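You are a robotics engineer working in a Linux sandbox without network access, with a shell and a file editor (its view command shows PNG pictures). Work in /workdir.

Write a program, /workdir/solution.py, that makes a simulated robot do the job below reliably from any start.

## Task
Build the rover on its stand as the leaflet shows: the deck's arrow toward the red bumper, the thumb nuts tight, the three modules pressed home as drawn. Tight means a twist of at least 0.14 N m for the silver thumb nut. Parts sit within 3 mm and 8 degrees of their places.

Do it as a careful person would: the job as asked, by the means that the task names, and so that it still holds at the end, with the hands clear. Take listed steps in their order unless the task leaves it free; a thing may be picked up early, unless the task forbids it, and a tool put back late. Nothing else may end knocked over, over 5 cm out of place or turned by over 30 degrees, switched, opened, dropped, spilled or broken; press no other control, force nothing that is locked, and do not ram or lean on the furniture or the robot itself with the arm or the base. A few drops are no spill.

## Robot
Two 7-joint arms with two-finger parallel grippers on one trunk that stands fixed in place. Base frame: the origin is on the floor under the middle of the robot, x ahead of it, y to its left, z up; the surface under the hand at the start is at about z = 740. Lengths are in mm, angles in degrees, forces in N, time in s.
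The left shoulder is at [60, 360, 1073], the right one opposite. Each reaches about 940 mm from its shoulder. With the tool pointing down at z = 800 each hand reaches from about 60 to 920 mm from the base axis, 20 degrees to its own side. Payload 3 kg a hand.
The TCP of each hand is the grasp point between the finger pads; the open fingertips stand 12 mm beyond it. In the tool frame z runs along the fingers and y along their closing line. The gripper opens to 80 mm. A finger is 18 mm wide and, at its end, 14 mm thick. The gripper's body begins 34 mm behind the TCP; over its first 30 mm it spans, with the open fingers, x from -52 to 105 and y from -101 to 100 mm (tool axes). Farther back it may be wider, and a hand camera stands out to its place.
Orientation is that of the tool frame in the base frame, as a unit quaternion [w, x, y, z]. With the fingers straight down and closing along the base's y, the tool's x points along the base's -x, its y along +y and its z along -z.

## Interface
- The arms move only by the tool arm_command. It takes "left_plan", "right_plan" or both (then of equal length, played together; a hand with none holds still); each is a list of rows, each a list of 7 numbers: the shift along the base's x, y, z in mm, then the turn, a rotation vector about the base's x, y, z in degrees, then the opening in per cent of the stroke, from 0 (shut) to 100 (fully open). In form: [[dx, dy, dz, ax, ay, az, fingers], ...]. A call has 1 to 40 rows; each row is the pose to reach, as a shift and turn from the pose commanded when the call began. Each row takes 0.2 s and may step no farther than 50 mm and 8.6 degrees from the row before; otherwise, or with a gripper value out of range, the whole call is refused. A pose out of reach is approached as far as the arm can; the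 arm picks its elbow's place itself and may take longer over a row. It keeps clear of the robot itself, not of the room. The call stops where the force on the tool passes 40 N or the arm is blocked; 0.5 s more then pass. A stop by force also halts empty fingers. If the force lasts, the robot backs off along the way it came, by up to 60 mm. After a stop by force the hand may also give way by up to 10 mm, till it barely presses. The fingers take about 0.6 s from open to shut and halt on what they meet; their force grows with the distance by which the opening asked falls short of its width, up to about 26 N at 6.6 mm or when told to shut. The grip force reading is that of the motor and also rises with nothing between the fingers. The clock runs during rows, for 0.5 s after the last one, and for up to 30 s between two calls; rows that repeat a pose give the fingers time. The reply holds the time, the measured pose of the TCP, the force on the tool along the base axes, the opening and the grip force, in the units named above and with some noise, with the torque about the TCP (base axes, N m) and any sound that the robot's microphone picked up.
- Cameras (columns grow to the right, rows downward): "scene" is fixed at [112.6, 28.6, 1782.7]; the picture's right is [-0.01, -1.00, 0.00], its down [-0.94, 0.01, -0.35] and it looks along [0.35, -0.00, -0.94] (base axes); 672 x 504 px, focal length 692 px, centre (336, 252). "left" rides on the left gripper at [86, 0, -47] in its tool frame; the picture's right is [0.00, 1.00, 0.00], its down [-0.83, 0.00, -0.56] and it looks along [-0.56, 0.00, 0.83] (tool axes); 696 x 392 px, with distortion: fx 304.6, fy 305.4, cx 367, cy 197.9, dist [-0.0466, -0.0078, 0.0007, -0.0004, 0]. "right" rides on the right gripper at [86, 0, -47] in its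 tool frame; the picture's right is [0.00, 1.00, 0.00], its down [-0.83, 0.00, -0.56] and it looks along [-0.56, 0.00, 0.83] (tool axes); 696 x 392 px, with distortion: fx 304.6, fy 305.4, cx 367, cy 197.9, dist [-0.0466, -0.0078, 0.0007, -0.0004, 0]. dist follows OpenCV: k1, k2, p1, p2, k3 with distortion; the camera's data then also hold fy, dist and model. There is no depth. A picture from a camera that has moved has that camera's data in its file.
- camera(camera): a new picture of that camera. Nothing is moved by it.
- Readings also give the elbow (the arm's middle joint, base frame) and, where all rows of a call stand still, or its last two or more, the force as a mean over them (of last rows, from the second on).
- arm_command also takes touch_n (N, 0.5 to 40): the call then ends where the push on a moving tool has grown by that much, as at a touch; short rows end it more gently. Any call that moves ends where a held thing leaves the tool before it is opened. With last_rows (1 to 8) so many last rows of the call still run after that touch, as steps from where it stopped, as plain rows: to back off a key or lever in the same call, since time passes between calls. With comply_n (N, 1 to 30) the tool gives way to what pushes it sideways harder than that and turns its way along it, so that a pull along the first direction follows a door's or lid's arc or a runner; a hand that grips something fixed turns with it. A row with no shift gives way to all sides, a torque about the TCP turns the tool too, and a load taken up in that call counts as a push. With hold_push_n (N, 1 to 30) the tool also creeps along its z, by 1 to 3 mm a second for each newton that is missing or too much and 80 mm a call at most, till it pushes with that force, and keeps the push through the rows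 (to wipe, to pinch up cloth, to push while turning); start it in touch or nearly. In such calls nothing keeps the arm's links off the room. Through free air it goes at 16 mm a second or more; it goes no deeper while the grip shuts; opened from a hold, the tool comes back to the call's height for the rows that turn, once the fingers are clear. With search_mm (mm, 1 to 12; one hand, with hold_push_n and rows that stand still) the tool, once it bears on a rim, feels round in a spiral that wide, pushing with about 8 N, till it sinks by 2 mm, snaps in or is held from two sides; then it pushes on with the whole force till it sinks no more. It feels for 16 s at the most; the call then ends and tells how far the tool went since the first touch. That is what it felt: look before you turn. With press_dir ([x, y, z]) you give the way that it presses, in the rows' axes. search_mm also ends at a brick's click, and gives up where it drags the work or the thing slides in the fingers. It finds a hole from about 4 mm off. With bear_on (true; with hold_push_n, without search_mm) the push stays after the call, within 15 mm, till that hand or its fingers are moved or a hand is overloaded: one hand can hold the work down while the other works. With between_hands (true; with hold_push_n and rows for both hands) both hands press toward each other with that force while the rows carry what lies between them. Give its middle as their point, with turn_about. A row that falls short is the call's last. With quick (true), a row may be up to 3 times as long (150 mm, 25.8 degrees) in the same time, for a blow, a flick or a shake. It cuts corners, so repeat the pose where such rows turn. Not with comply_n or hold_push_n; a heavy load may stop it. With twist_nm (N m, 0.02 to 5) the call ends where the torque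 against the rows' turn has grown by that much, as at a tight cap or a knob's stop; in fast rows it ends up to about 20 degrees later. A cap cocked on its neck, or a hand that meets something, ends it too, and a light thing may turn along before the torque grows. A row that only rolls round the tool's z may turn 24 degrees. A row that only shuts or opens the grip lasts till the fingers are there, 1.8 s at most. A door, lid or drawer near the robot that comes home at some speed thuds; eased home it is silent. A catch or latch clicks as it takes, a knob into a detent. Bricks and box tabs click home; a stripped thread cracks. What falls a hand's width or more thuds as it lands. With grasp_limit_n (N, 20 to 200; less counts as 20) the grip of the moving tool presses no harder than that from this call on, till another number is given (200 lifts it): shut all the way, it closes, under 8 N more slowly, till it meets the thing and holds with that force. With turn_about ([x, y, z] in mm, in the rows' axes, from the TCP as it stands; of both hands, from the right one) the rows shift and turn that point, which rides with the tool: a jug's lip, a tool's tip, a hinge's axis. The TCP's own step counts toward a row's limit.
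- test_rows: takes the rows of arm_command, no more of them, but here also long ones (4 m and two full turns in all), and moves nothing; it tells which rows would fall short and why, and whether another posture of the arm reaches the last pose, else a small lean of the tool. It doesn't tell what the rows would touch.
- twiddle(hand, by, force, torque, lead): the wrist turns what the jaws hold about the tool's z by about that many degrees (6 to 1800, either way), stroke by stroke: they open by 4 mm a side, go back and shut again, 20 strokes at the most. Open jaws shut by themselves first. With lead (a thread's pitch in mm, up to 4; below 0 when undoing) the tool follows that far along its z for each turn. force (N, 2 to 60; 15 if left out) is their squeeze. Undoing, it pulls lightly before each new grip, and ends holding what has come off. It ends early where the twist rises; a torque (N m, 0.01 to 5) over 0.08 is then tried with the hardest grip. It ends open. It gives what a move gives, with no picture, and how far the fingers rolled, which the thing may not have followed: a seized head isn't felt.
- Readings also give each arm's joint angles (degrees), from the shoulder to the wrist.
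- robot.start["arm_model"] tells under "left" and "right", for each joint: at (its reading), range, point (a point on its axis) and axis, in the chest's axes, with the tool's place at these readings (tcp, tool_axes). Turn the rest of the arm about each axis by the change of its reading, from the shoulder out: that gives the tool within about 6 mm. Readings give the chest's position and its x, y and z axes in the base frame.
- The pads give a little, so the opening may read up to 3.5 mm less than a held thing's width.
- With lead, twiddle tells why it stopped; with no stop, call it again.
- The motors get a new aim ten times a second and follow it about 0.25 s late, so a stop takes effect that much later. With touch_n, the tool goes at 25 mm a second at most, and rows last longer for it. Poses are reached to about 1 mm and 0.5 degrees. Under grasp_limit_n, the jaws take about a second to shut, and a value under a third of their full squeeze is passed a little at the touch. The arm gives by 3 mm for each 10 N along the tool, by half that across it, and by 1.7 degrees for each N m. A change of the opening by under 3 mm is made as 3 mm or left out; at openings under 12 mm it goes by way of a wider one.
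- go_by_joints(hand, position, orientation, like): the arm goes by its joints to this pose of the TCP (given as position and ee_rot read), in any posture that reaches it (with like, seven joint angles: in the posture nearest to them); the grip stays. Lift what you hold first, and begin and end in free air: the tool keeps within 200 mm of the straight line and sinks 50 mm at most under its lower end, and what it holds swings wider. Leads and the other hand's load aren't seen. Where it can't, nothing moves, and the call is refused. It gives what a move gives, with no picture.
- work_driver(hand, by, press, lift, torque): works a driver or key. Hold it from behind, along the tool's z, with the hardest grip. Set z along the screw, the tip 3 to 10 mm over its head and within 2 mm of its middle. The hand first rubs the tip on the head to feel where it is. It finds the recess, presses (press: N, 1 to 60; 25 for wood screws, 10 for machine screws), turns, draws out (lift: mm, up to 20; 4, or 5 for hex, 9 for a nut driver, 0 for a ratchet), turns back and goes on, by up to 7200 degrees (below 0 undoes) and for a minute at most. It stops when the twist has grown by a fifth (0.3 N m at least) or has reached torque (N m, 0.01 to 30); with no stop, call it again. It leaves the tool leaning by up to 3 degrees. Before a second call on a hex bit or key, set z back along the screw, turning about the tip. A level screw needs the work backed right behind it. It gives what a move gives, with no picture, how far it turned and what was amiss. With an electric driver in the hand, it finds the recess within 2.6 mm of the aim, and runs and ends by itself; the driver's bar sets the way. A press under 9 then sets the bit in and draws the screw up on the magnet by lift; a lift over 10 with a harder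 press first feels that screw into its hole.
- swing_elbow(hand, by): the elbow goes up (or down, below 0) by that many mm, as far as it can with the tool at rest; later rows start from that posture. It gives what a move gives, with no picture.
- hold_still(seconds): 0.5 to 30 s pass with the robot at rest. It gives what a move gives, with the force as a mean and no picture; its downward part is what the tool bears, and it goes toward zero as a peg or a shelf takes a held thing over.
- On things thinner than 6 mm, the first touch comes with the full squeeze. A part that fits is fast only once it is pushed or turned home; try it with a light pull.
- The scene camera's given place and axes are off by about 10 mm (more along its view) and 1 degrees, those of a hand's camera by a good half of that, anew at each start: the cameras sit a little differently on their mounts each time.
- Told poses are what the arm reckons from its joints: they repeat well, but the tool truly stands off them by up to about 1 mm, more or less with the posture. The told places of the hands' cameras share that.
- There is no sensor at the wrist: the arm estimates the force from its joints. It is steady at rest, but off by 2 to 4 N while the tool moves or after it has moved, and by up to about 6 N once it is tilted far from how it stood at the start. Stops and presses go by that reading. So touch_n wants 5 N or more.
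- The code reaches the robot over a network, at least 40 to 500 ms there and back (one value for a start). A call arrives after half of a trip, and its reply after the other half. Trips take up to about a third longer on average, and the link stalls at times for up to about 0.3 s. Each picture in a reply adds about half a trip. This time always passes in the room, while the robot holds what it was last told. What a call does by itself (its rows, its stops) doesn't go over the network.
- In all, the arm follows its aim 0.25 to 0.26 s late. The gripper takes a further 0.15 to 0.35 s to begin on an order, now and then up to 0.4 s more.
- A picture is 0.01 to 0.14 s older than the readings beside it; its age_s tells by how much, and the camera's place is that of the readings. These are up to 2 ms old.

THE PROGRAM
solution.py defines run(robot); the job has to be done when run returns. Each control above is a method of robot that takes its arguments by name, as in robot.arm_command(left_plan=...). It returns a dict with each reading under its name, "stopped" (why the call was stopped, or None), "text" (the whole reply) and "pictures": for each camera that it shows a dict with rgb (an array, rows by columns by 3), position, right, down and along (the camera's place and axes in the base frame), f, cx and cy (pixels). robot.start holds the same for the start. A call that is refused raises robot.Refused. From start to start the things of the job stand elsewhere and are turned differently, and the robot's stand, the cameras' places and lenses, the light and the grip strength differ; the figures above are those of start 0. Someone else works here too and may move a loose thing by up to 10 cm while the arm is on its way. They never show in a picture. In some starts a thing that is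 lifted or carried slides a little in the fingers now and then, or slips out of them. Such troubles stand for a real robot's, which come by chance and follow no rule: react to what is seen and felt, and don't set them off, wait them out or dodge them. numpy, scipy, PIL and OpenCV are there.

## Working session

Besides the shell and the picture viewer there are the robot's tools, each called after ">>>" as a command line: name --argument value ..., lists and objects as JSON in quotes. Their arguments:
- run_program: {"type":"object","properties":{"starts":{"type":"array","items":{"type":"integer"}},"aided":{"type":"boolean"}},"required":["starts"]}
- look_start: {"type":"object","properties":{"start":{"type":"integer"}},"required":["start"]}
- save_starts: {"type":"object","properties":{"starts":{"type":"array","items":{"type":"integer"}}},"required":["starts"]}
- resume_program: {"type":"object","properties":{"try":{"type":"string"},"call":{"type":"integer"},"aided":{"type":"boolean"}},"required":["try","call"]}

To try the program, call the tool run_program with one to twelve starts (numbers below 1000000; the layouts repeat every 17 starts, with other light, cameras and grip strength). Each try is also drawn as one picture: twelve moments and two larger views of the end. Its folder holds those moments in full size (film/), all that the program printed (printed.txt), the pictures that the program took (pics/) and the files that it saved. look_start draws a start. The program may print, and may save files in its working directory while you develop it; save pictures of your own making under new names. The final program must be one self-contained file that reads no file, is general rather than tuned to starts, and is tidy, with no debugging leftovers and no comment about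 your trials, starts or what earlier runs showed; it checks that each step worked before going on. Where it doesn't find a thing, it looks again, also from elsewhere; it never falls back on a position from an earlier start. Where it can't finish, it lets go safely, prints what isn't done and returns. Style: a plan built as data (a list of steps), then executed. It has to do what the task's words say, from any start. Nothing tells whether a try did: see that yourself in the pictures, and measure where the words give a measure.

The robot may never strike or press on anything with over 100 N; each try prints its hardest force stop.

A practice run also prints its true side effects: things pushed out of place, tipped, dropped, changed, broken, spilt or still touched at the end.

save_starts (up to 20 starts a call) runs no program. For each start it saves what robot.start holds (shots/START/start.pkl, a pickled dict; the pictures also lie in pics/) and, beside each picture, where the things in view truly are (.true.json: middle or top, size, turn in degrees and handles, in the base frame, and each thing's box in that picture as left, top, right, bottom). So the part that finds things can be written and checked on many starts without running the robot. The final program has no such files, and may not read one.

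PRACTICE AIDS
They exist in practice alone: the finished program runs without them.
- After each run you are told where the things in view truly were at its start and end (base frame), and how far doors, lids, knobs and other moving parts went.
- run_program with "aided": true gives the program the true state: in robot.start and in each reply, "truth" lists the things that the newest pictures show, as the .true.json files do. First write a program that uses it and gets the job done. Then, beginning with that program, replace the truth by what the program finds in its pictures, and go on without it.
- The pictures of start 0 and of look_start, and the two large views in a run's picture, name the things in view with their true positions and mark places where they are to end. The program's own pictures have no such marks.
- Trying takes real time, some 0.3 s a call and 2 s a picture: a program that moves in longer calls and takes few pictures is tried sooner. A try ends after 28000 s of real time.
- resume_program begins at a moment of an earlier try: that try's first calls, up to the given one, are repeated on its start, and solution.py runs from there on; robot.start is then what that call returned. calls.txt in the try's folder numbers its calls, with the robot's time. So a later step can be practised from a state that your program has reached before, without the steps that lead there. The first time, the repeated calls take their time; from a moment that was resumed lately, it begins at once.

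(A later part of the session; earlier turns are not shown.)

```bash
cd /workdir; wc -l dev/src/*.py; ls runs | tail -20
```

```text
   260 dev/src/a_geom.py
   147 dev/src/b_kit.py
   186 dev/src/c_view.py
    57 dev/src/d_fit.py
   278 dev/src/e_find.py
   176 dev/src/f_arm.py
   198 dev/src/g_plan.py
    82 dev/src/h_scene.py
   219 dev/src/i_hands.py
   419 dev/src/j_job.py
  2022 total
008_start14
008_start15
008_start16
008_start9
009_start0
009_start11
010_start0
011_start0
012_start0
013_start1
013_start11
013_start3
013_start8
014_start10
014_start12
014_start18
014_start2
014_start4
014_start5
014_start6
```

```bash
cd /workdir/dev/src; cat j_job.py
```

```text
# ---------------------------------------------------------------- the steps of the job

# Where a part belongs, how far above that it begins to go in, the heights at which it may be let go, how far
# it may stand proud till it is made fast, and whether it is a push fit.
Seat = namedtuple("Seat", "name kind pose entry drops proud plugged", defaults=[(0,), 0, False])
PROBES = [0 * X] + [far * turn(a * Z) @ X for far in (0.8, 1.6) for a in (0, 180, 90, 270, 45, 225, 135, 315)]
LEVEL = (10, 10, 0.01, 0.001, 0.001, 3)
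FIRM_PUSH, HARDEST_PUSH = 19, 31
TIGHT, NUT_GRIP, WRIST_STROKE = 0.16, 32, 282


def goals_of(seat):
    return [(0.25 * k, moved(seat.pose, drop * Z)) for k, drop in enumerate(seat.drops)]


def rolled(tool, start, end):
    """Tool poses, a row apart, that turn clockwise from one angle to another."""
    count = max(1, int(np.ceil(abs(end - start) / 23.6)))
    return list(stepped(tool, np.outer(np.linspace(start, end, count + 1), np.r_[0 * Z, -Z])))


class Builder(Hands):
    """Each step either does its part of the job and sees that it is done, or raises a Setback and can be tried anew."""

    def find_kit(self):
        """Finds the mat from above, then calibrates the cameras and finds all that lies about from near by."""
        views, score = [], 0
        for ahead, aside in ((520, 220), (640, 260), (420, 300)):
            if score < 0.9:
                for arm in self.arms:
                    arm.frame = np.eye(4)
                    arm.swing(self.lookout(arm, ahead, aside)) or arm.slide(self.lookout(arm, ahead, aside))
                views += [arm.look() for arm in self.arms]
                frame, score = locate_kit(views)
        if score < 0.7:
            raise Setback("the kit isn't in sight")
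        frame = frame @ fit(FIXTURES, np.eye(4), [view.placed(frame, np.eye(4)) for view in views], (), LEVEL, (8, 5, 3))[0]
        self.scene = Scene([(LEAFLET, pose((0, 230, 139), turn(60 * X)))])
        for arm in self.arms:
            arm.frame = frame
        self.working = self.arms[0]
        sweeps = [(arm, self.sweep(arm)) for arm in self.arms[::-1]]
        points = []
        for arm, views in sweeps:
            arm.correction, seen = calibrate(views)
            points.append(seen)
        for doubt, reaches in ((LEVEL, (28, 18, 11, 7)), ((10, 10, 10, 0.001, 0.001, 3), (4, 2, 1.5))):
            views = [view.placed(frame, arm.correction) for arm, views in sweeps for view in views]
            shift, share = fit(FIXTURES, np.eye(4), views, (), doubt, reaches)
            frame = frame @ shift
        if share < 0.4:
            raise Setback("the pictures don't agree on where the kit is")
        views = [view.placed(frame, arm.correction) for arm, views in sweeps for view in views]
        for arm in self.arms:
            arm.frame = frame
        self.scene = Scene(locate_leaflet(views, inward(frame, np.concatenate(points))) + locate_clutter(views))
        self.scene.things.append(Thing(KINDS["deck"], fit(DECK, pose(DECK_ON_RAILS), views, (), LEVEL, (12, 7, 4, 2))[0]))
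        self.scene.update(views)

    def find_parts(self):
        """Looks for the parts that are missing: where they were, at odd spots, and then all over the table."""
        for wide in (False, True):
            if wide and self.scene.missing():
                turned = RANDOM.uniform(-30, 30)
                self.scene.update([view for arm in self.by_turn() for view in self.sweep(arm, turned)])
            for _ in range(4):
                if self.scene.missing() and self.scene.leads:
                    spot, radius = self.scene.leads.pop(0)
                    self.scene.update(self.look_round(spot, 3 + radius // 60, (130 + radius,)), spot, radius)

    def review(self, spot):
        """After a setback: frees the hand, looks at what lies round the spot, and finds what has gone missing."""
        if self.scene and self.scene.things:
            self.recover()
            if spot is not None:
                views = self.look_round(spot, 3, (190, 240))
                self.follow_board(views)
                self.scene.update(views, spot, 90)
            self.find_parts()

    def follow_board(self, views):
        """Keeps the frame on the work board, which lies loose, by new pictures of the working hand."""
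        shift, share = fit(BOARD, np.eye(4), views, [(CHASSIS, np.eye(4))] + self.scene.bodies()[1:], LEVEL, (14, 9, 5, 3, 2))
        if share > fit(BOARD, np.eye(4), views, [(CHASSIS, np.eye(4))] + self.scene.bodies()[1:], (0.3, 0.03), (2,))[1] + 0.15:
            for arm in self.arms:
                arm.frame = arm.frame @ shift
            for view in views:
                view.placed(self.working.frame, self.working.correction)

    def locate_seat(self, seat, views, others):
        """Where a seat is by these pictures of the chassis or of the deck, which both have a little play."""
        shape, home = (DECK, DECK_SEAT.pose) if seat.pose[2, 3] > DECK_TOP else (CHASSIS, np.eye(4))
        others = [body for body in others if body[0] not in (shape, FIXTURES)]
        near = fit(shape, home, views, others, (0.5, 0.5, 0.01, 0.005, 0.005, 0.1), (5, 3, 2))
        far = fit(shape, home, views, others, (3, 3, 0.01, 0.005, 0.005, 0.3), (15, 10, 6, 3, 2))
        found, share = far if far[1] > near[1] + 0.05 else near
        return found @ inverse(home) @ seat.pose if share > 0.25 else seat.pose

    def make_room(self, seats):
        """Sets aside the parts that the growing rover would put out of reach."""
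        for number, seat in enumerate(seats):
            built = [(earlier.kind.shape, earlier.pose) for earlier in seats[:number]]
            if not built or seats[number - 1].kind is seat.kind:
                continue
            for thing in self.scene.loose(seat.kind):
                if np.all(abs(thing.spot[:2]) < (215, 135)) and thing.stopovers < 2:
                    later = self.scene.relief(thing).plus(built)
                    if not best_transfer(thing.kind, thing.pose, goals_of(seat), later, self.arms, 2.5):
                        self.move_away(thing)

    def move_away(self, thing):
        """Takes a part to a free place from which it can be fetched later; tells whether there was a way."""
        number = [seat.kind for seat in SEATS].index(thing.kind)
        relief = self.scene.relief(thing)
        later = relief.plus([(seat.kind.shape, seat.pose) for seat in SEATS[:number]] + [thing.body])
        transfer = best_stopover(thing.kind, thing.pose, goals_of(SEATS[number]), relief, self.by_turn(), later)
        if transfer:
            self.shift(thing, transfer)
        return bool(transfer)

    def shift(self, thing, transfer):
        self.take(thing, transfer)
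        thing.stopovers += 1
        self.set_down(transfer.arm, transfer.put)

    def fetch(self, seat):
        """Takes the handiest part for a seat, setting it down in between where one grasp won't do."""
        goals = goals_of(seat)
        for _ in range(5):
            options = []
            for thing in sorted(self.scene.loose(seat.kind), key=lambda thing: length(thing.spot)):
                direct = best_transfer(seat.kind, thing.pose, goals, self.scene.relief(thing), self.by_turn())
                options.append((direct.cost if direct else np.inf, thing, direct))
                if options[-1][0] < 2.2:
                    break
            for cost, thing, direct in sorted(options, key=lambda option: option[0]):
                relief, detour = self.scene.relief(thing), None
                if cost > 3 + 2 * thing.stopovers:
                    detour = best_stopover(seat.kind, thing.pose, goals, relief, self.by_turn(), relief)
                if detour and detour.cost / 2 + 1 < cost:
                    self.shift(thing, detour)
                    break
                if direct:
                    self.take(thing, direct)
                    return direct
            else:
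                if not any(self.move_away(other) for _, thing, _ in options for other in self.scene.neighbours(thing)):
                    break
        raise Setback(f"no {seat.kind.name} lies where a hand can take it", options[0][1].spot if options else None)

    def line_up(self, arm, seat):
        """Brings the load over its seat, by pictures that show both; gives the tool's pose for the part at home."""
        for _ in range(4):
            view = self.study_load(arm)
            load = view.tool @ arm.held
            home = self.locate_seat(seat, [view], self.scene.bodies(arm.load) + [(seat.kind.shape, load)])
            tool = likest(seat.kind, load, home) @ inverse(arm.held)
            hover = moved(tool, (seat.entry + 12) * Z)
            mm, degrees = apart(view.tool, hover)
            if mm < 3 and degrees < 4:
                return tool
            lowest = moved(tool[None], (max(seat.drops) + 2) * Z)
            if np.isinf(arm.strain(lowest) + crowding(self.scene.relief(arm.load), lowest, view.opening)):
                break
            arm.slide(hover, 8)
        raise Setback(f"the {seat.kind.name} sits badly in the fingers")

    def sink(self, arm, lowest):
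        """Lowers the tool to a height, or till it stays behind its aim, as it does by 3 mm for each 10 N."""
        free = arm.tool[2, 3] - arm.aim[2, 3]
        while arm.tool[2, 3] > lowest and arm.tool[2, 3] - arm.aim[2, 3] < free + 2.6:
            if not arm.slide(moved(arm.aim, -np.clip(arm.tool[2, 3] - lowest, 1, 3) * Z), 3):
                break

    def push(self, arm, limit, lowest):
        """Pushes down, a little more each time, up to a force or down to a height; tells whether something snapped in."""
        lean = 0.2 * unit((inward(arm.frame, arm.linkage.points[0]) - arm.tool[:3, 3]) * (1, 1, 0))
        for _ in range(16):
            if arm.reading("wrist_force")[2] > limit or arm.tool[2, 3] < lowest:
                break
            if not arm.play([moved(arm.aim, 1.3 * (lean - Z))]):
                break
            if arm.heard("snap"):
                arm.play([moved(arm.aim, 1.3 * (lean - Z))])
                return True
        return False

    def ease(self, arm):
        """Takes the load off the hand where it is; tells whether something snapped in at that."""
        arm.slide(pose(arm.tool[:3, 3], arm.aim[:3, :3]), 3)
        return arm.heard("snap")

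    def lower_in(self, arm, seat, drop):
        """Feels for the way into a loose seat, in ever wider rings, and lowers the load till it is a drop from home."""
        for number, probe in enumerate(PROBES):
            if number % 3 == 0:
                tool = self.line_up(arm, seat)
            arm.settle(moved(tool, turn_onto(X, tool[:3, 0] * (1, 1, 0)) @ probe + (seat.entry + 2) * Z))
            self.sink(arm, tool[2, 3] + drop + 0.2)
            if arm.tool[2, 3] - tool[2, 3] < max(drop + 3, seat.entry - 8):
                return
            arm.slide(moved(tool, (seat.entry + (12 if number % 3 == 2 else 2)) * Z), 4)
        raise Setback(f"the {seat.kind.name} didn't go into its place", seat.pose[:3, 3])

    def plug_in(self, arm, seat):
        """Pushes a module into its socket, trying a little to the sides where it stays on the rim."""
        for number, probe in enumerate(PROBES[:5]):
            tool = self.line_up(arm, seat)
            arm.settle(moved(tool, 1.5 * turn_onto(X, tool[:3, 0] * (1, 1, 0)) @ probe + (seat.entry + 2) * Z))
            snapped = self.push(arm, FIRM_PUSH + 2 * number, tool[2, 3] - 2)
            if snapped or arm.tool[2, 3] - tool[2, 3] < seat.entry - 1.4:
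                snapped = snapped or self.push(arm, HARDEST_PUSH, tool[2, 3] - 2)
                arm.load.fast = self.ease(arm) or snapped
                return
            arm.slide(moved(tool, (seat.entry + 12) * Z), 4)
        raise Setback(f"the {seat.kind.name} didn't go into its socket", seat.pose[:3, 3])

    def place(self, seat):
        """Fetches a part, puts it in its seat and looks whether it is there."""
        for thing in self.scene.loose(seat.kind):
            if sits_in(seat.kind, thing.pose, seat.pose, seat.proud) and not self.scene.seated(seat):
                thing.seat = seat
        if self.scene.seated(seat):
            return
        for thing in self.scene.things:
            if thing.seat is None and thing.kind is not seat.kind and thing.spot[2] > PLATE_TOP and length(thing.spot[:2]) < 130:
                self.move_away(thing)
        transfer = self.fetch(seat)
        arm, thing = transfer.arm, transfer.arm.load
        drop = (transfer.put.tool @ transfer.held)[2, 3] - seat.pose[2, 3]
        self.travel(arm, moved(transfer.put.tool, (seat.entry + 12 - drop) * Z))
        if seat.plugged:
            self.plug_in(arm, seat)
        else:
            self.lower_in(arm, seat, drop)
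            self.ease(arm)
        self.let_go(arm, transfer.put.opening)
        thing.pose, thing.seat = likest(seat.kind, thing.pose, seat.pose), seat
        self.approve(seat, [arm.look()])

    def approve(self, seat, views):
        """Sees that a part is in its seat, taking more pictures where these leave a doubt."""
        thing, kind = self.scene.seated(seat), seat.kind
        for again in (False, True):
            if again:
                views = self.look_round(thing.spot, 3, (150, 190, 240), thing)
            home = self.locate_seat(seat, views, self.scene.bodies())
            findings = [confirm(kind, moved(home, high * Z), views, self.scene.bodies(thing), (1.5, 3))
                        for high in np.arange(0, seat.proud + 1, 2.5)]
            best = max(filter(None, findings), key=merit, default=None)
            if best and best.share > 0.5 and best.score > 0.1 and sits_in(kind, best.pose, home, seat.proud * (not thing.fast)):
                high = np.clip(best.pose[2, 3] - home[2, 3], 0, seat.proud)
                thing.pose = likest(kind, thing.pose, moved(home, high * Z))
                return
        thing.seat, thing.fast = None, False
        self.refind(thing, views)
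        raise Setback(f"the {seat.name} doesn't sit in its place")

    def inspect(self, seats):
        """Looks these seats over from all sides, and mends what is amiss."""
        views = [view for x in (-45, 45) for view in self.look_round(np.array([x, 0, 65]), 2, (210, 250))]
        for seat in seats:
            if self.scene.seated(seat):
                self.approve(seat, views)
        for seat in seats:
            for action in actions_for(seat):
                action(self, seat)

    def over_nut(self, seat, opening):
        """Sets open jaws round a nut, with the wrist wound back for a long stroke; gives the arm and the tool's pose."""
        tools = pose(seat.pose[:3, 3] + (FINGERTIP + 2) * Z, np.array([tool_axes(yaw) for yaw in range(0, 360, 6)]))
        options = []
        for arm in self.by_turn():
            joints, way = arm.linkage.solve(arm.frame @ tools)[0][:, 6], arm.linkage.axes[6] @ arm.linkage.tool[:3, 2]
            wound_back = abs(joints - (arm.linkage.low[6] + 20 if way > 0 else arm.linkage.high[6] - 20))
            options.append((np.median(arm.strain(tools)) + 0.3 * len(options), arm, tools[wound_back.argmin()]))
        _, arm, tool = min(options, key=lambda option: option[0])
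        self.travel(arm, moved(tool, 35 * Z))
        arm.set_jaws(opening)
        view, nut = arm.look(), self.scene.seated(seat)
        seen, share = fit(NUT, nut.pose, [view], self.scene.bodies(nut), (1, 1, 0.1, 0.1, 0.1, 0.1), (8, 5, 3, 2))
        tool = moved(tool, np.clip(seen[:3, 3] - nut.pose[:3, 3], -1.5, 1.5) * (0.6, 0.6, 0) * (share > 0.5))
        if not arm.settle(tool, 0.5, touch_n=14):
            raise Setback("the fingers met something beside the thumb nut", nut.spot)
        return arm, tool

    def stroke(self, arm, tool, start, end, opening):
        """Turns a nut from one angle to another and opens the jaws.

        Gives the tool's pose, better centred, and the twist that the nut bore: by how much the wrist's reading fell
        as the jaws opened, for the reading's error stays the same while the arm stands still.
        """
        arm.play(rolled(tool, start, start))
        if not -2.5 < arm.grip(NUT_GRIP) - 2 * NUT.high[0] < 1.5:
            arm.set_jaws(opening)
            raise Setback("the jaws missed the thumb nut")
        gripped = [arm.tool]
        turned = arm.play(rolled(moved(tool, -1.5 * Z), start, end))
        gripped.append(arm.tool)
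        twist = arm.reading("wrist_torque")[2]
        arm.set_jaws(opening)
        if not turned:
            raise Setback("the wrist was stopped while turning the thumb nut")
        for held in gripped:
            tool = moved(tool, 0.6 * held[:3, 1] * (1, 1, 0) * np.clip(-inward(held, tool[:3, 3])[1], -1, 1))
        return tool, twist - arm.reading("wrist_torque")[2]

    def tighten(self, seat):
        """Runs a nut down in long strokes till the pads slip on it, then measures in short ones that it is tight."""
        self.place(seat)
        nut, opening = self.scene.seated(seat), 2 * NUT.high[0] + 6
        for strokes in (9, 2, 4):
            if nut.fast:
                return
            arm, tool = self.over_nut(seat, opening)
            for _ in range(strokes):
                tool, _ = self.stroke(arm, tool, 0, WRIST_STROKE, opening)
                arm.play(rolled(moved(tool, 2 * Z), WRIST_STROKE, 0))
            twists = []
            while len(twists) < 12 and not nut.fast:
                tool, twist = self.stroke(arm, tool, 7 * len(twists), 7 * len(twists) + 8, opening)
                twists.append(twist)
                nut.fast = np.sum(np.array(twists) >= TIGHT) > 1
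            self.let_go(arm, opening)
            self.approve(seat, [arm.look()])
        if not nut.fast:
            raise Setback(f"the {seat.name} doesn't come tight")

    def press(self, seat):
        """Presses a module that hasn't snapped in yet home with the shut fingertips."""
        self.place(seat)
        thing = self.scene.seated(seat)
        if thing.fast:
            return
        top = self.scene.relief().wider[4].at(seat.pose[:3, 3]) + FINGERTIP
        tools = pose(np.r_[seat.pose[:2, 3], top + 3], np.array([tool_axes(yaw) for yaw in (0, 180, 90, 270)]))
        costs = [arm.strain(tools) + crowding(self.scene.relief(), tools, 0) + (0, 0, 0.3, 0.3) for arm in self.by_turn()]
        which, way = np.unravel_index(np.argmin(costs), np.shape(costs))
        arm, tool = self.by_turn()[which], tools[way]
        self.travel(arm, moved(tool, 35 * Z))
        arm.set_jaws(0)
        arm.settle(tool, 0.5)
        snapped = self.push(arm, HARDEST_PUSH, top - seat.proud - 3)
        firm = arm.reading("wrist_force")[2] > HARDEST_PUSH
        thing.fast = self.ease(arm) or snapped or firm
        self.let_go(arm, 0)
        arm.set_jaws(STROKE)
        self.approve(seat, [arm.look()] if snapped else [])


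def sits_in(kind, where, home, proud):
    off = difference(home, likest(kind, home, where))
    return length(off[:2]) < 2.4 and -2 < off[2] < proud + 1.8 and length(off[3:]) < 6


def actions_for(seat):
    return [Builder.place] + [Builder.press] * seat.plugged + [Builder.tighten] * (seat.kind is KINDS["thumb nut"])


# ---------------------------------------------------------------- the plan

PLACES = ["rear left", "front left", "rear right", "front right"]
DRIVE_SEATS = [Seat(f"{place} wheel drive", KINDS["wheel drive"], pose((x, y, 52.7), turn(180 * Z * (y < 0))), 6.2)
               for place, (x, y) in zip(PLACES, POCKETS)]
BATTERY_SEAT = Seat("battery", KINDS["battery"], pose(51.5 * Z), 6.2)
SPACER_SEATS = [Seat(f"{place} spacer", KINDS["spacer"], pose((x, y, 54)), 39, drops=(1, 7, 14, 22))
                for place, (x, y) in zip(PLACES, STUDS)]
DECK_SEAT = Seat("deck", KINDS["deck"], pose(DECK_TOP * Z), 15)
NUT_SEATS = [Seat(f"{place} thumb nut", KINDS["thumb nut"], pose((x, y, 75)), 12, drops=(4,), proud=5)
             for place, (x, y) in zip(PLACES, STUDS)]
MODULE_SEATS = [Seat(name, KINDS[name], pose(at), 7, proud=5, plugged=True) for name, at
                in (("controller", (80, 0, 80.4)), ("motor driver", (-78, 0, 81)), ("range sensor", (0, 0, 120)))]
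UNDER_DECK, ON_TOP = DRIVE_SEATS + [BATTERY_SEAT] + SPACER_SEATS, [DECK_SEAT] + NUT_SEATS + MODULE_SEATS
SEATS = UNDER_DECK + ON_TOP

Step = namedtuple("Step", "name action arguments tries needed", defaults=[(), 10, True])


def steps_for(seats):
    return [Step(f"{action.__name__} the {seat.name}", action, [seat]) for seat in seats for action in actions_for(seat)]


PLAN = [
    Step("find the kit", Builder.find_kit, tries=3),
    Step("find the parts", Builder.find_parts, tries=2, needed=False),
    Step("make room round the chassis", Builder.make_room, [SEATS], tries=6, needed=False),
    *steps_for(UNDER_DECK),
    Step("check the parts under the deck", Builder.inspect, [UNDER_DECK]),
    *steps_for(ON_TOP),
    Step("check the rover", Builder.inspect, [DRIVE_SEATS + ON_TOP], tries=4),
]


def attempt(builder, step):
    """Carries a step out, anew after each setback; tells whether it worked."""
    spot = None
    for number in range(step.tries):
        try:
            if number:
                builder.review(spot)
            step.action(builder, *step.arguments)
            return True
        except (Setback, builder.refused) as trouble:
            spot = getattr(trouble, "spot", None)
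            print(f"{step.name}: {trouble}")
    return False


def run(robot):
    builder = Builder(robot)
    for number, step in enumerate(PLAN):
        if not attempt(builder, step) and step.needed:
            print("Not done:", ", ".join(step.name for step in PLAN[number:]))
            break
    else:
        print("The rover is built.")
    builder.withdraw()
```

```bash
cd /workdir/dev/src; cat i_hands.py h_scene.py
```

```text
# ---------------------------------------------------------------- moving, looking, taking and leaving

# Where each hand looks on its own side of the table: x, y, and the camera's yaw and lean.
SURVEY = [(150, -60, -70, 5), (380, -30, -60, 10), (360, -140, 0, 28), (200, -140, 0, 12), (50, -140, 0, 28),
          (20, 0, 80, -12), (180, -130, 90, 10), (330, 20, 100, 10), (370, 90, 160, 28), (210, 90, 180, 16),
          (50, 100, 180, 28), (230, -60, 170, 48)]


def hand_points(arm, tools):
    """Points on the hand and its load, for each tool pose."""
    points = [carried(tools, PALM_SHELL), finger_points(tools, arm.reading("opening"))]
    return np.concatenate(points + ([carried(tools @ arm.held, arm.load.kind.skin)] if arm.load else []), 1)


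class Hands:
    """The two arms at the table, of which one works at a time."""

    def __init__(self, robot):
        self.arms, self.scene, self.working = [Arm(robot, "left"), Arm(robot, "right")], None, None
        self.refused = robot.Refused

    def rest_pose(self, arm):
        return inverse(arm.frame) @ pose((400, 400 * arm.outside, 1200), tool_axes(0))

    def lookout(self, arm, ahead=520, aside=220):
        return inverse(arm.frame) @ pose((ahead, aside * arm.outside, 1120), tool_axes(0, 18))

    def by_turn(self):
        """The arms, the one at work first."""
        return sorted(self.arms, key=lambda arm: arm is not self.working)

    def nearer_arm(self, spot):
        return max(self.arms, key=lambda arm: arm.outside * outward(arm.frame, spot)[1] + 160 * (arm is self.working))

    def retire(self):
        if self.working:
            self.travel(self.working, self.rest_pose(self.working))
        self.working = None

    def travel(self, arm, goal):
        """Takes the hand up, across and down to a pose, as low as is clear of everything."""
        if arm is not self.working:
            self.retire()
            self.working = arm
        relief, shares = self.scene.relief(arm.load).wider[15], np.linspace(0, 1, 30)[:, None]
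        near = abs(arm.posture(goal) - arm.reading("joint angles")).max() < 12
        for rise in range(0, 260, 12):
            level = min(arm.aim[2, 3], goal[2, 3]) + rise
            first, last = (moved(end, max(level - end[2, 3], 0) * Z) for end in (arm.aim, goal))
            if near:
                way = stepped(first, shares * difference(first, last))
            else:
                joints = arm.reading("joint angles") + (arm.posture(first) - arm.posture(arm.aim) + 180) % 360 - 180
                way = inverse(arm.frame) @ arm.linkage.forward(joints + shares * (arm.posture(last) - joints))[0]
            if headroom(relief, hand_points(arm, way)).min() > (6 if near else 24):
                break
        free = apart(arm.aim, first)[0] < 1 or arm.slide(first, 25 if arm.load else 35)
        free = free and (arm.slide(last, 20) if near else self.cross(arm, last))
        if not (free and (apart(last, goal)[0] < 1 or arm.slide(goal, 14))):
            raise Setback(f"the {arm.side} hand was stopped on its way")

    def cross(self, arm, goal):
        """Swings to a pose; where the robot refuses that, by way of the lookout, and where that fails too, bars the pose."""
        before = arm.reply
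        if arm.swing(goal) or arm.reply is not before:
            return apart(arm.aim, goal)[0] < 1
        if arm.slide(moved(arm.aim, max(280 - arm.aim[2, 3], 0) * Z)):
            if (arm.swing(self.lookout(arm)) or arm.slide(self.lookout(arm))) and arm.swing(goal):
                return True
            arm.barred.append(goal)
        return False

    def observe(self, arm, spot, eyes=(), then=None, fars=(150, 190, 240), but=None):
        """A picture of a spot from where nothing hides it, and from another side than the given eyes."""
        tools = np.array([arm.viewpoint(spot, far, tool_axes(yaw, lean))
                          for far in fars for yaw in range(0, 360, 15) for lean in (0, 14, 28)])
        relief, sights = self.scene.relief(but), arm.eyes(tools) - spot
        costs = arm.strain(tools) + length(sights) / 60 + 9 * ramp(headroom(relief.wider[15], hand_points(arm, tools)), 25, 15)
        for shift in 8 * directions(6) * (1, 1, 0):
            costs += 0.6 * (headroom(relief, spot + shift + np.linspace(0.08, 0.9, 40)[:, None] * sights[:, None]) < 0)
        for eye in eyes:
            costs += 3 * ramp(angle(sights, eye - spot), 50, 10)
        postures = arm.linkage.solve(arm.frame @ tools)[0]
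        costs += abs(postures - (arm.reading("joint angles") if then is None else arm.posture(then))).max(1) / 150
        if np.isinf(costs.min()):
            raise Setback(f"the {arm.side} hand can't get a look at the place")
        self.travel(arm, tools[costs.argmin()])
        return arm.look()

    def look_round(self, spot, count, fars, but=None):
        arm, views = self.nearer_arm(spot), []
        arm.set_jaws(STROKE)
        for _ in range(count):
            views.append(self.observe(arm, spot, [view.eye for view in views], fars=fars, but=but))
        return views

    def sweep(self, arm, turned=0):
        """Pictures of one hand's side of the table."""
        views = []
        for x, y, yaw, lean in SURVEY:
            spot, leans = np.array([-arm.outside * x, y, 15]), lean + np.array([0, -8, 8, -16, 16, -28, 28])
            tools = np.array([arm.viewpoint(spot, 230, tool_axes(90 - arm.outside * yaw + turned + more, tilt))
                              for more in (0, 25, -25) for tilt in leans])
            clear = headroom(self.scene.relief().wider[15], hand_points(arm, tools)) > 25
            for tool in tools[clear & (arm.strain(tools) < 1.5)][:1]:
                self.travel(arm, tool)
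                arm.set_jaws(STROKE)
                views.append(arm.look())
        return views

    def refind(self, thing, views):
        """Corrects a part's pose from new pictures; one that isn't there any more is struck off."""
        kind, others = thing.kind, self.scene.bodies(thing)
        finding = confirm(kind, thing.pose, views, others)
        if not (finding and credible(finding) and finding.share > 0.62):
            finding = identify(thing.spot, [kind], views, others, self.scene.relief(thing)) or finding
        if not (finding and credible(finding)):
            self.scene.lose(thing)
            raise Setback(f"the {kind.name} isn't where it was")
        thing.pose = likest(kind, thing.pose, finding.pose)
        if kind.round and abs(thing.pose[2, 2]) > np.cos(np.radians(7)):
            thing.pose = likest(kind, thing.pose, pose(thing.pose[:3, 3], turn(180 * X * (thing.pose[2, 2] < 0))))

    def take(self, thing, transfer):
        """Looks at a part from two sides, grasps it as planned and lifts it."""
        arm, kind, planned, (_, tool, opening) = transfer.arm, thing.kind, thing.pose, transfer.pick
        ready = backed_off(tool, 50)
        views = [self.observe(arm, thing.spot, [arm.eyes(ready)], ready, but=thing)]
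        arm.set_jaws(opening)
        self.travel(arm, ready)
        self.refind(thing, views + [arm.look()])
        shifts = np.array(list(itertools.product((0, -1, 1, -2, 2), (0, -0.8, 0.8), (0, -0.7, -1.4, -2.1))))
        tools = thing.pose @ inverse(planned) @ tool @ pose(shifts)
        relief = self.scene.relief(thing)
        costs = crowding(relief, tools, opening) + 0.6 * length(shifts)
        mm, degrees = apart(planned, thing.pose)
        if mm > 8 or degrees > 12 or np.isinf(costs.min()):
            raise Setback(f"the {kind.name} lies otherwise than it seemed")
        tool = tools[costs.argmin()]
        self.scene.shunned.append(tool)
        if not (arm.settle(backed_off(tool, 20), 0.7) and arm.settle(tool, 0.5, touch_n=14)):
            raise Setback(f"the fingers met something beside the {kind.name}", thing.spot)
        arm.load = thing
        width = arm.grip()
        arm.held = moved(transfer.held, inward(arm.tool, tools[0, :3, 3]) * (1, 0, 1))
        if not -3.6 < width - transfer.width < 1.5:
            self.let_go(arm, opening)
            raise Setback(f"the jaws missed the {kind.name}", thing.spot)
        out = moved(arm.aim, way_out(kind, thing.pose, tool, width, relief))
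        if not arm.play([stepped(arm.aim, share * difference(arm.aim, out)) for share in (0.3, 0.6, 1)]
                        + [moved(out, rise * Z) for rise in (5, 12, 20)]):
            raise Setback(f"the {kind.name} didn't come up", thing.spot)
        self.scene.shunned.pop()

    def let_go(self, arm, opening):
        """Opens the jaws and draws them back."""
        if arm.load:
            arm.load.pose, arm.load = arm.tool @ arm.held, None
        arm.set_jaws(opening)
        arm.play([backed_off(arm.aim, back) for back in (3, 8, 16, 27, 40, 50)])

    def study_load(self, arm):
        """Takes a picture and corrects from it how the load sits in the fingers."""
        view, kind = arm.look(), arm.load.kind
        if view.opening < 4:
            raise Setback(f"the {kind.name} has slipped out")
        others = [(shape, inverse(view.tool) @ where) for shape, where in self.scene.bodies(arm.load)]
        view.placed(view.told_tool, arm.correction)
        firm = fit(kind.shape, arm.held, [view], others, (0.2, 0.5, 1, 0.4, 0.6, 0.4), (5, 3, 2))
        slid = fit(kind.shape, arm.held, [view], others, (3, 0.5, 3, 3, 10, 0.5), (16, 11, 7, 4, 3, 2))
        arm.held = slid[0] if slid[1] > firm[1] + 0.1 else firm[0]
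        return view.placed(arm.frame, arm.correction)

    def set_down(self, arm, put):
        """Stands the load on the bench, with the tool about as planned."""
        self.travel(arm, moved(put.tool, 22 * Z))
        self.study_load(arm)
        relief = self.scene.relief(arm.load)
        down = min(headroom(relief, outward(arm.aim @ arm.held, arm.load.kind.skin)) + 0.6,
                   headroom(relief, finger_points(arm.aim[None], put.opening))[0] - 0.5)
        arm.slide(moved(arm.aim, -down * Z), 5, touch_n=12)
        self.let_go(arm, put.opening)

    def set_aside(self, arm):
        """Finds a free place for the load as it is held now, and leaves it there."""
        kind, relief = arm.load.kind, self.scene.relief(arm.load)
        stops = [stop for rest in kind.steady_rests for stop in stops_for(kind, rest, arm.tool[:3, 3], relief, 40)]
        tools = moved(np.array(stops) @ inverse(arm.held), np.array([0, 2, 5, 9])[:, None, None] * Z)
        costs = slant(-tools[..., 2, 2]) + np.arange(4)[:, None] + np.arange(len(stops)) // 40
        reach, = best_reaches(relief, [arm], tools.reshape(1, -1, 4, 4), arm.reading("opening")[None], costs.reshape(1, -1))
        if np.isinf(reach.cost[0]):
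            raise Setback(f"there is no place to set the {kind.name} down")
        self.set_down(arm, Reach(*(column[0] for column in reach)))

    def recover(self):
        """After a setback: brings the working hand into free air, with nothing in it."""
        arm = self.working
        if not arm:
            return
        if arm.load and arm.reading("opening") < 4:
            arm.load.pose = lowered(arm.load.kind, arm.tool @ arm.held, self.scene.relief(arm.load))
            self.scene.lose(arm.load)
            arm.load = None
        if headroom(self.scene.relief(arm.load).wider[15], hand_points(arm, arm.tool[None]))[0] < 20:
            arm.slide(moved(arm.tool, 45 * Z) if arm.load else backed_off(arm.tool, 35), 8)
        if arm.load:
            self.study_load(arm)
            self.set_aside(arm)

    def withdraw(self):
        """Leaves whatever is held on the bench, and takes the hands away."""
        for _ in range(3):
            try:
                self.recover()
                return self.retire()
            except (Setback, self.refused) as trouble:
                print(f"take the hands away: {trouble}")


# ---------------------------------------------------------------- what lies where

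class Thing:
    """One part: where and how well it was last seen, how often it was set aside, its seat, and whether it is fast there."""

    def __init__(self, kind, where, sure=1.0):
        self.kind, self.pose, self.sure = kind, where, sure
        self.stopovers, self.seat, self.fast = 0, None, False

    @property
    def body(self):
        return self.kind.shape, self.pose

    @property
    def spot(self):
        return outward(self.pose, self.kind.shape.middle)


class Scene:
    """The fixed bodies on the table, the parts that have been found, and leads: where to look for the others."""

    def __init__(self, surroundings=()):
        self.fixed, self.things, self.leads = [(FIXTURES, np.eye(4)), (RAILS, np.eye(4)), *surroundings], [], []
        self.shunned, self.reliefs = [], {}
        self.ground = Relief(BARE_BENCH.heights, self.shunned).plus(self.fixed)

    def bodies(self, but=None):
        return self.fixed + [thing.body for thing in self.things if thing is not but]

    def relief(self, but=None):
        bodies = self.bodies(but)[len(self.fixed):]
        key = np.array([where for _, where in bodies]).tobytes()
        if key not in self.reliefs:
            self.reliefs = dict([*self.reliefs.items(), (key, self.ground.plus(bodies))][-2:])
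        return self.reliefs[key]

    def loose(self, kind):
        return [thing for thing in self.things if thing.kind is kind and thing.seat is None]

    def seated(self, seat):
        return next((thing for thing in self.things if thing.seat is seat), None)

    def missing(self):
        return [kind for kind in KINDS.values() if sum(thing.kind is kind for thing in self.things) < kind.count]

    def lose(self, thing):
        self.things.remove(thing)
        self.leads.insert(0, (thing.spot, 130))

    def distance(self, spot):
        """How far a spot is from the nearest known part."""
        return min([thing.kind.shape.distance(inward(thing.pose, [spot]))[0] for thing in self.things], default=np.inf)

    def explain(self, spots, views, any_kind=False):
        """Looks for parts at spots; where a kind then has one too many, its least sure one goes. Gives the spots left."""
        for spot in list(spots):
            if self.missing() and self.distance(spot) > 9:
                kinds = [kind for kind in KINDS.values() if kind in self.missing() or any_kind and self.loose(kind)]
                finding = identify(spot, kinds, views, self.bodies(), self.relief())
                if finding:
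                    surplus = finding.kind not in self.missing()
                    self.things.append(Thing(finding.kind, finding.pose, merit(finding)))
                    if surplus:
                        weakest = min(self.loose(finding.kind), key=lambda thing: thing.sure)
                        self.things.remove(weakest)
                        spots = [weakest.spot] + spots
        return [spot for spot in spots if self.distance(spot) > 9]

    def update(self, views, centre=0 * X, radius=1000):
        """Checks the loose parts round a place against new pictures, and looks there for those that are missing."""
        for thing in [thing for thing in self.things if thing.seat is None and length(thing.spot - centre) < radius]:
            finding = confirm(thing.kind, thing.pose, views, self.bodies(thing))
            if finding and credible(finding):
                thing.pose, thing.sure = finding.pose, merit(finding)
            elif finding:
                self.things.remove(thing)
                self.leads.append((thing.spot, 40))
        spots = self.explain(odd_spots(views, self.bodies(), centre, radius)[:50], views)
        spots = self.explain(self.explain(spots[:5], views, any_kind=True), views)
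        self.leads = [(spot, 40) for spot in spots[:3]] + self.leads if self.missing() else []
```

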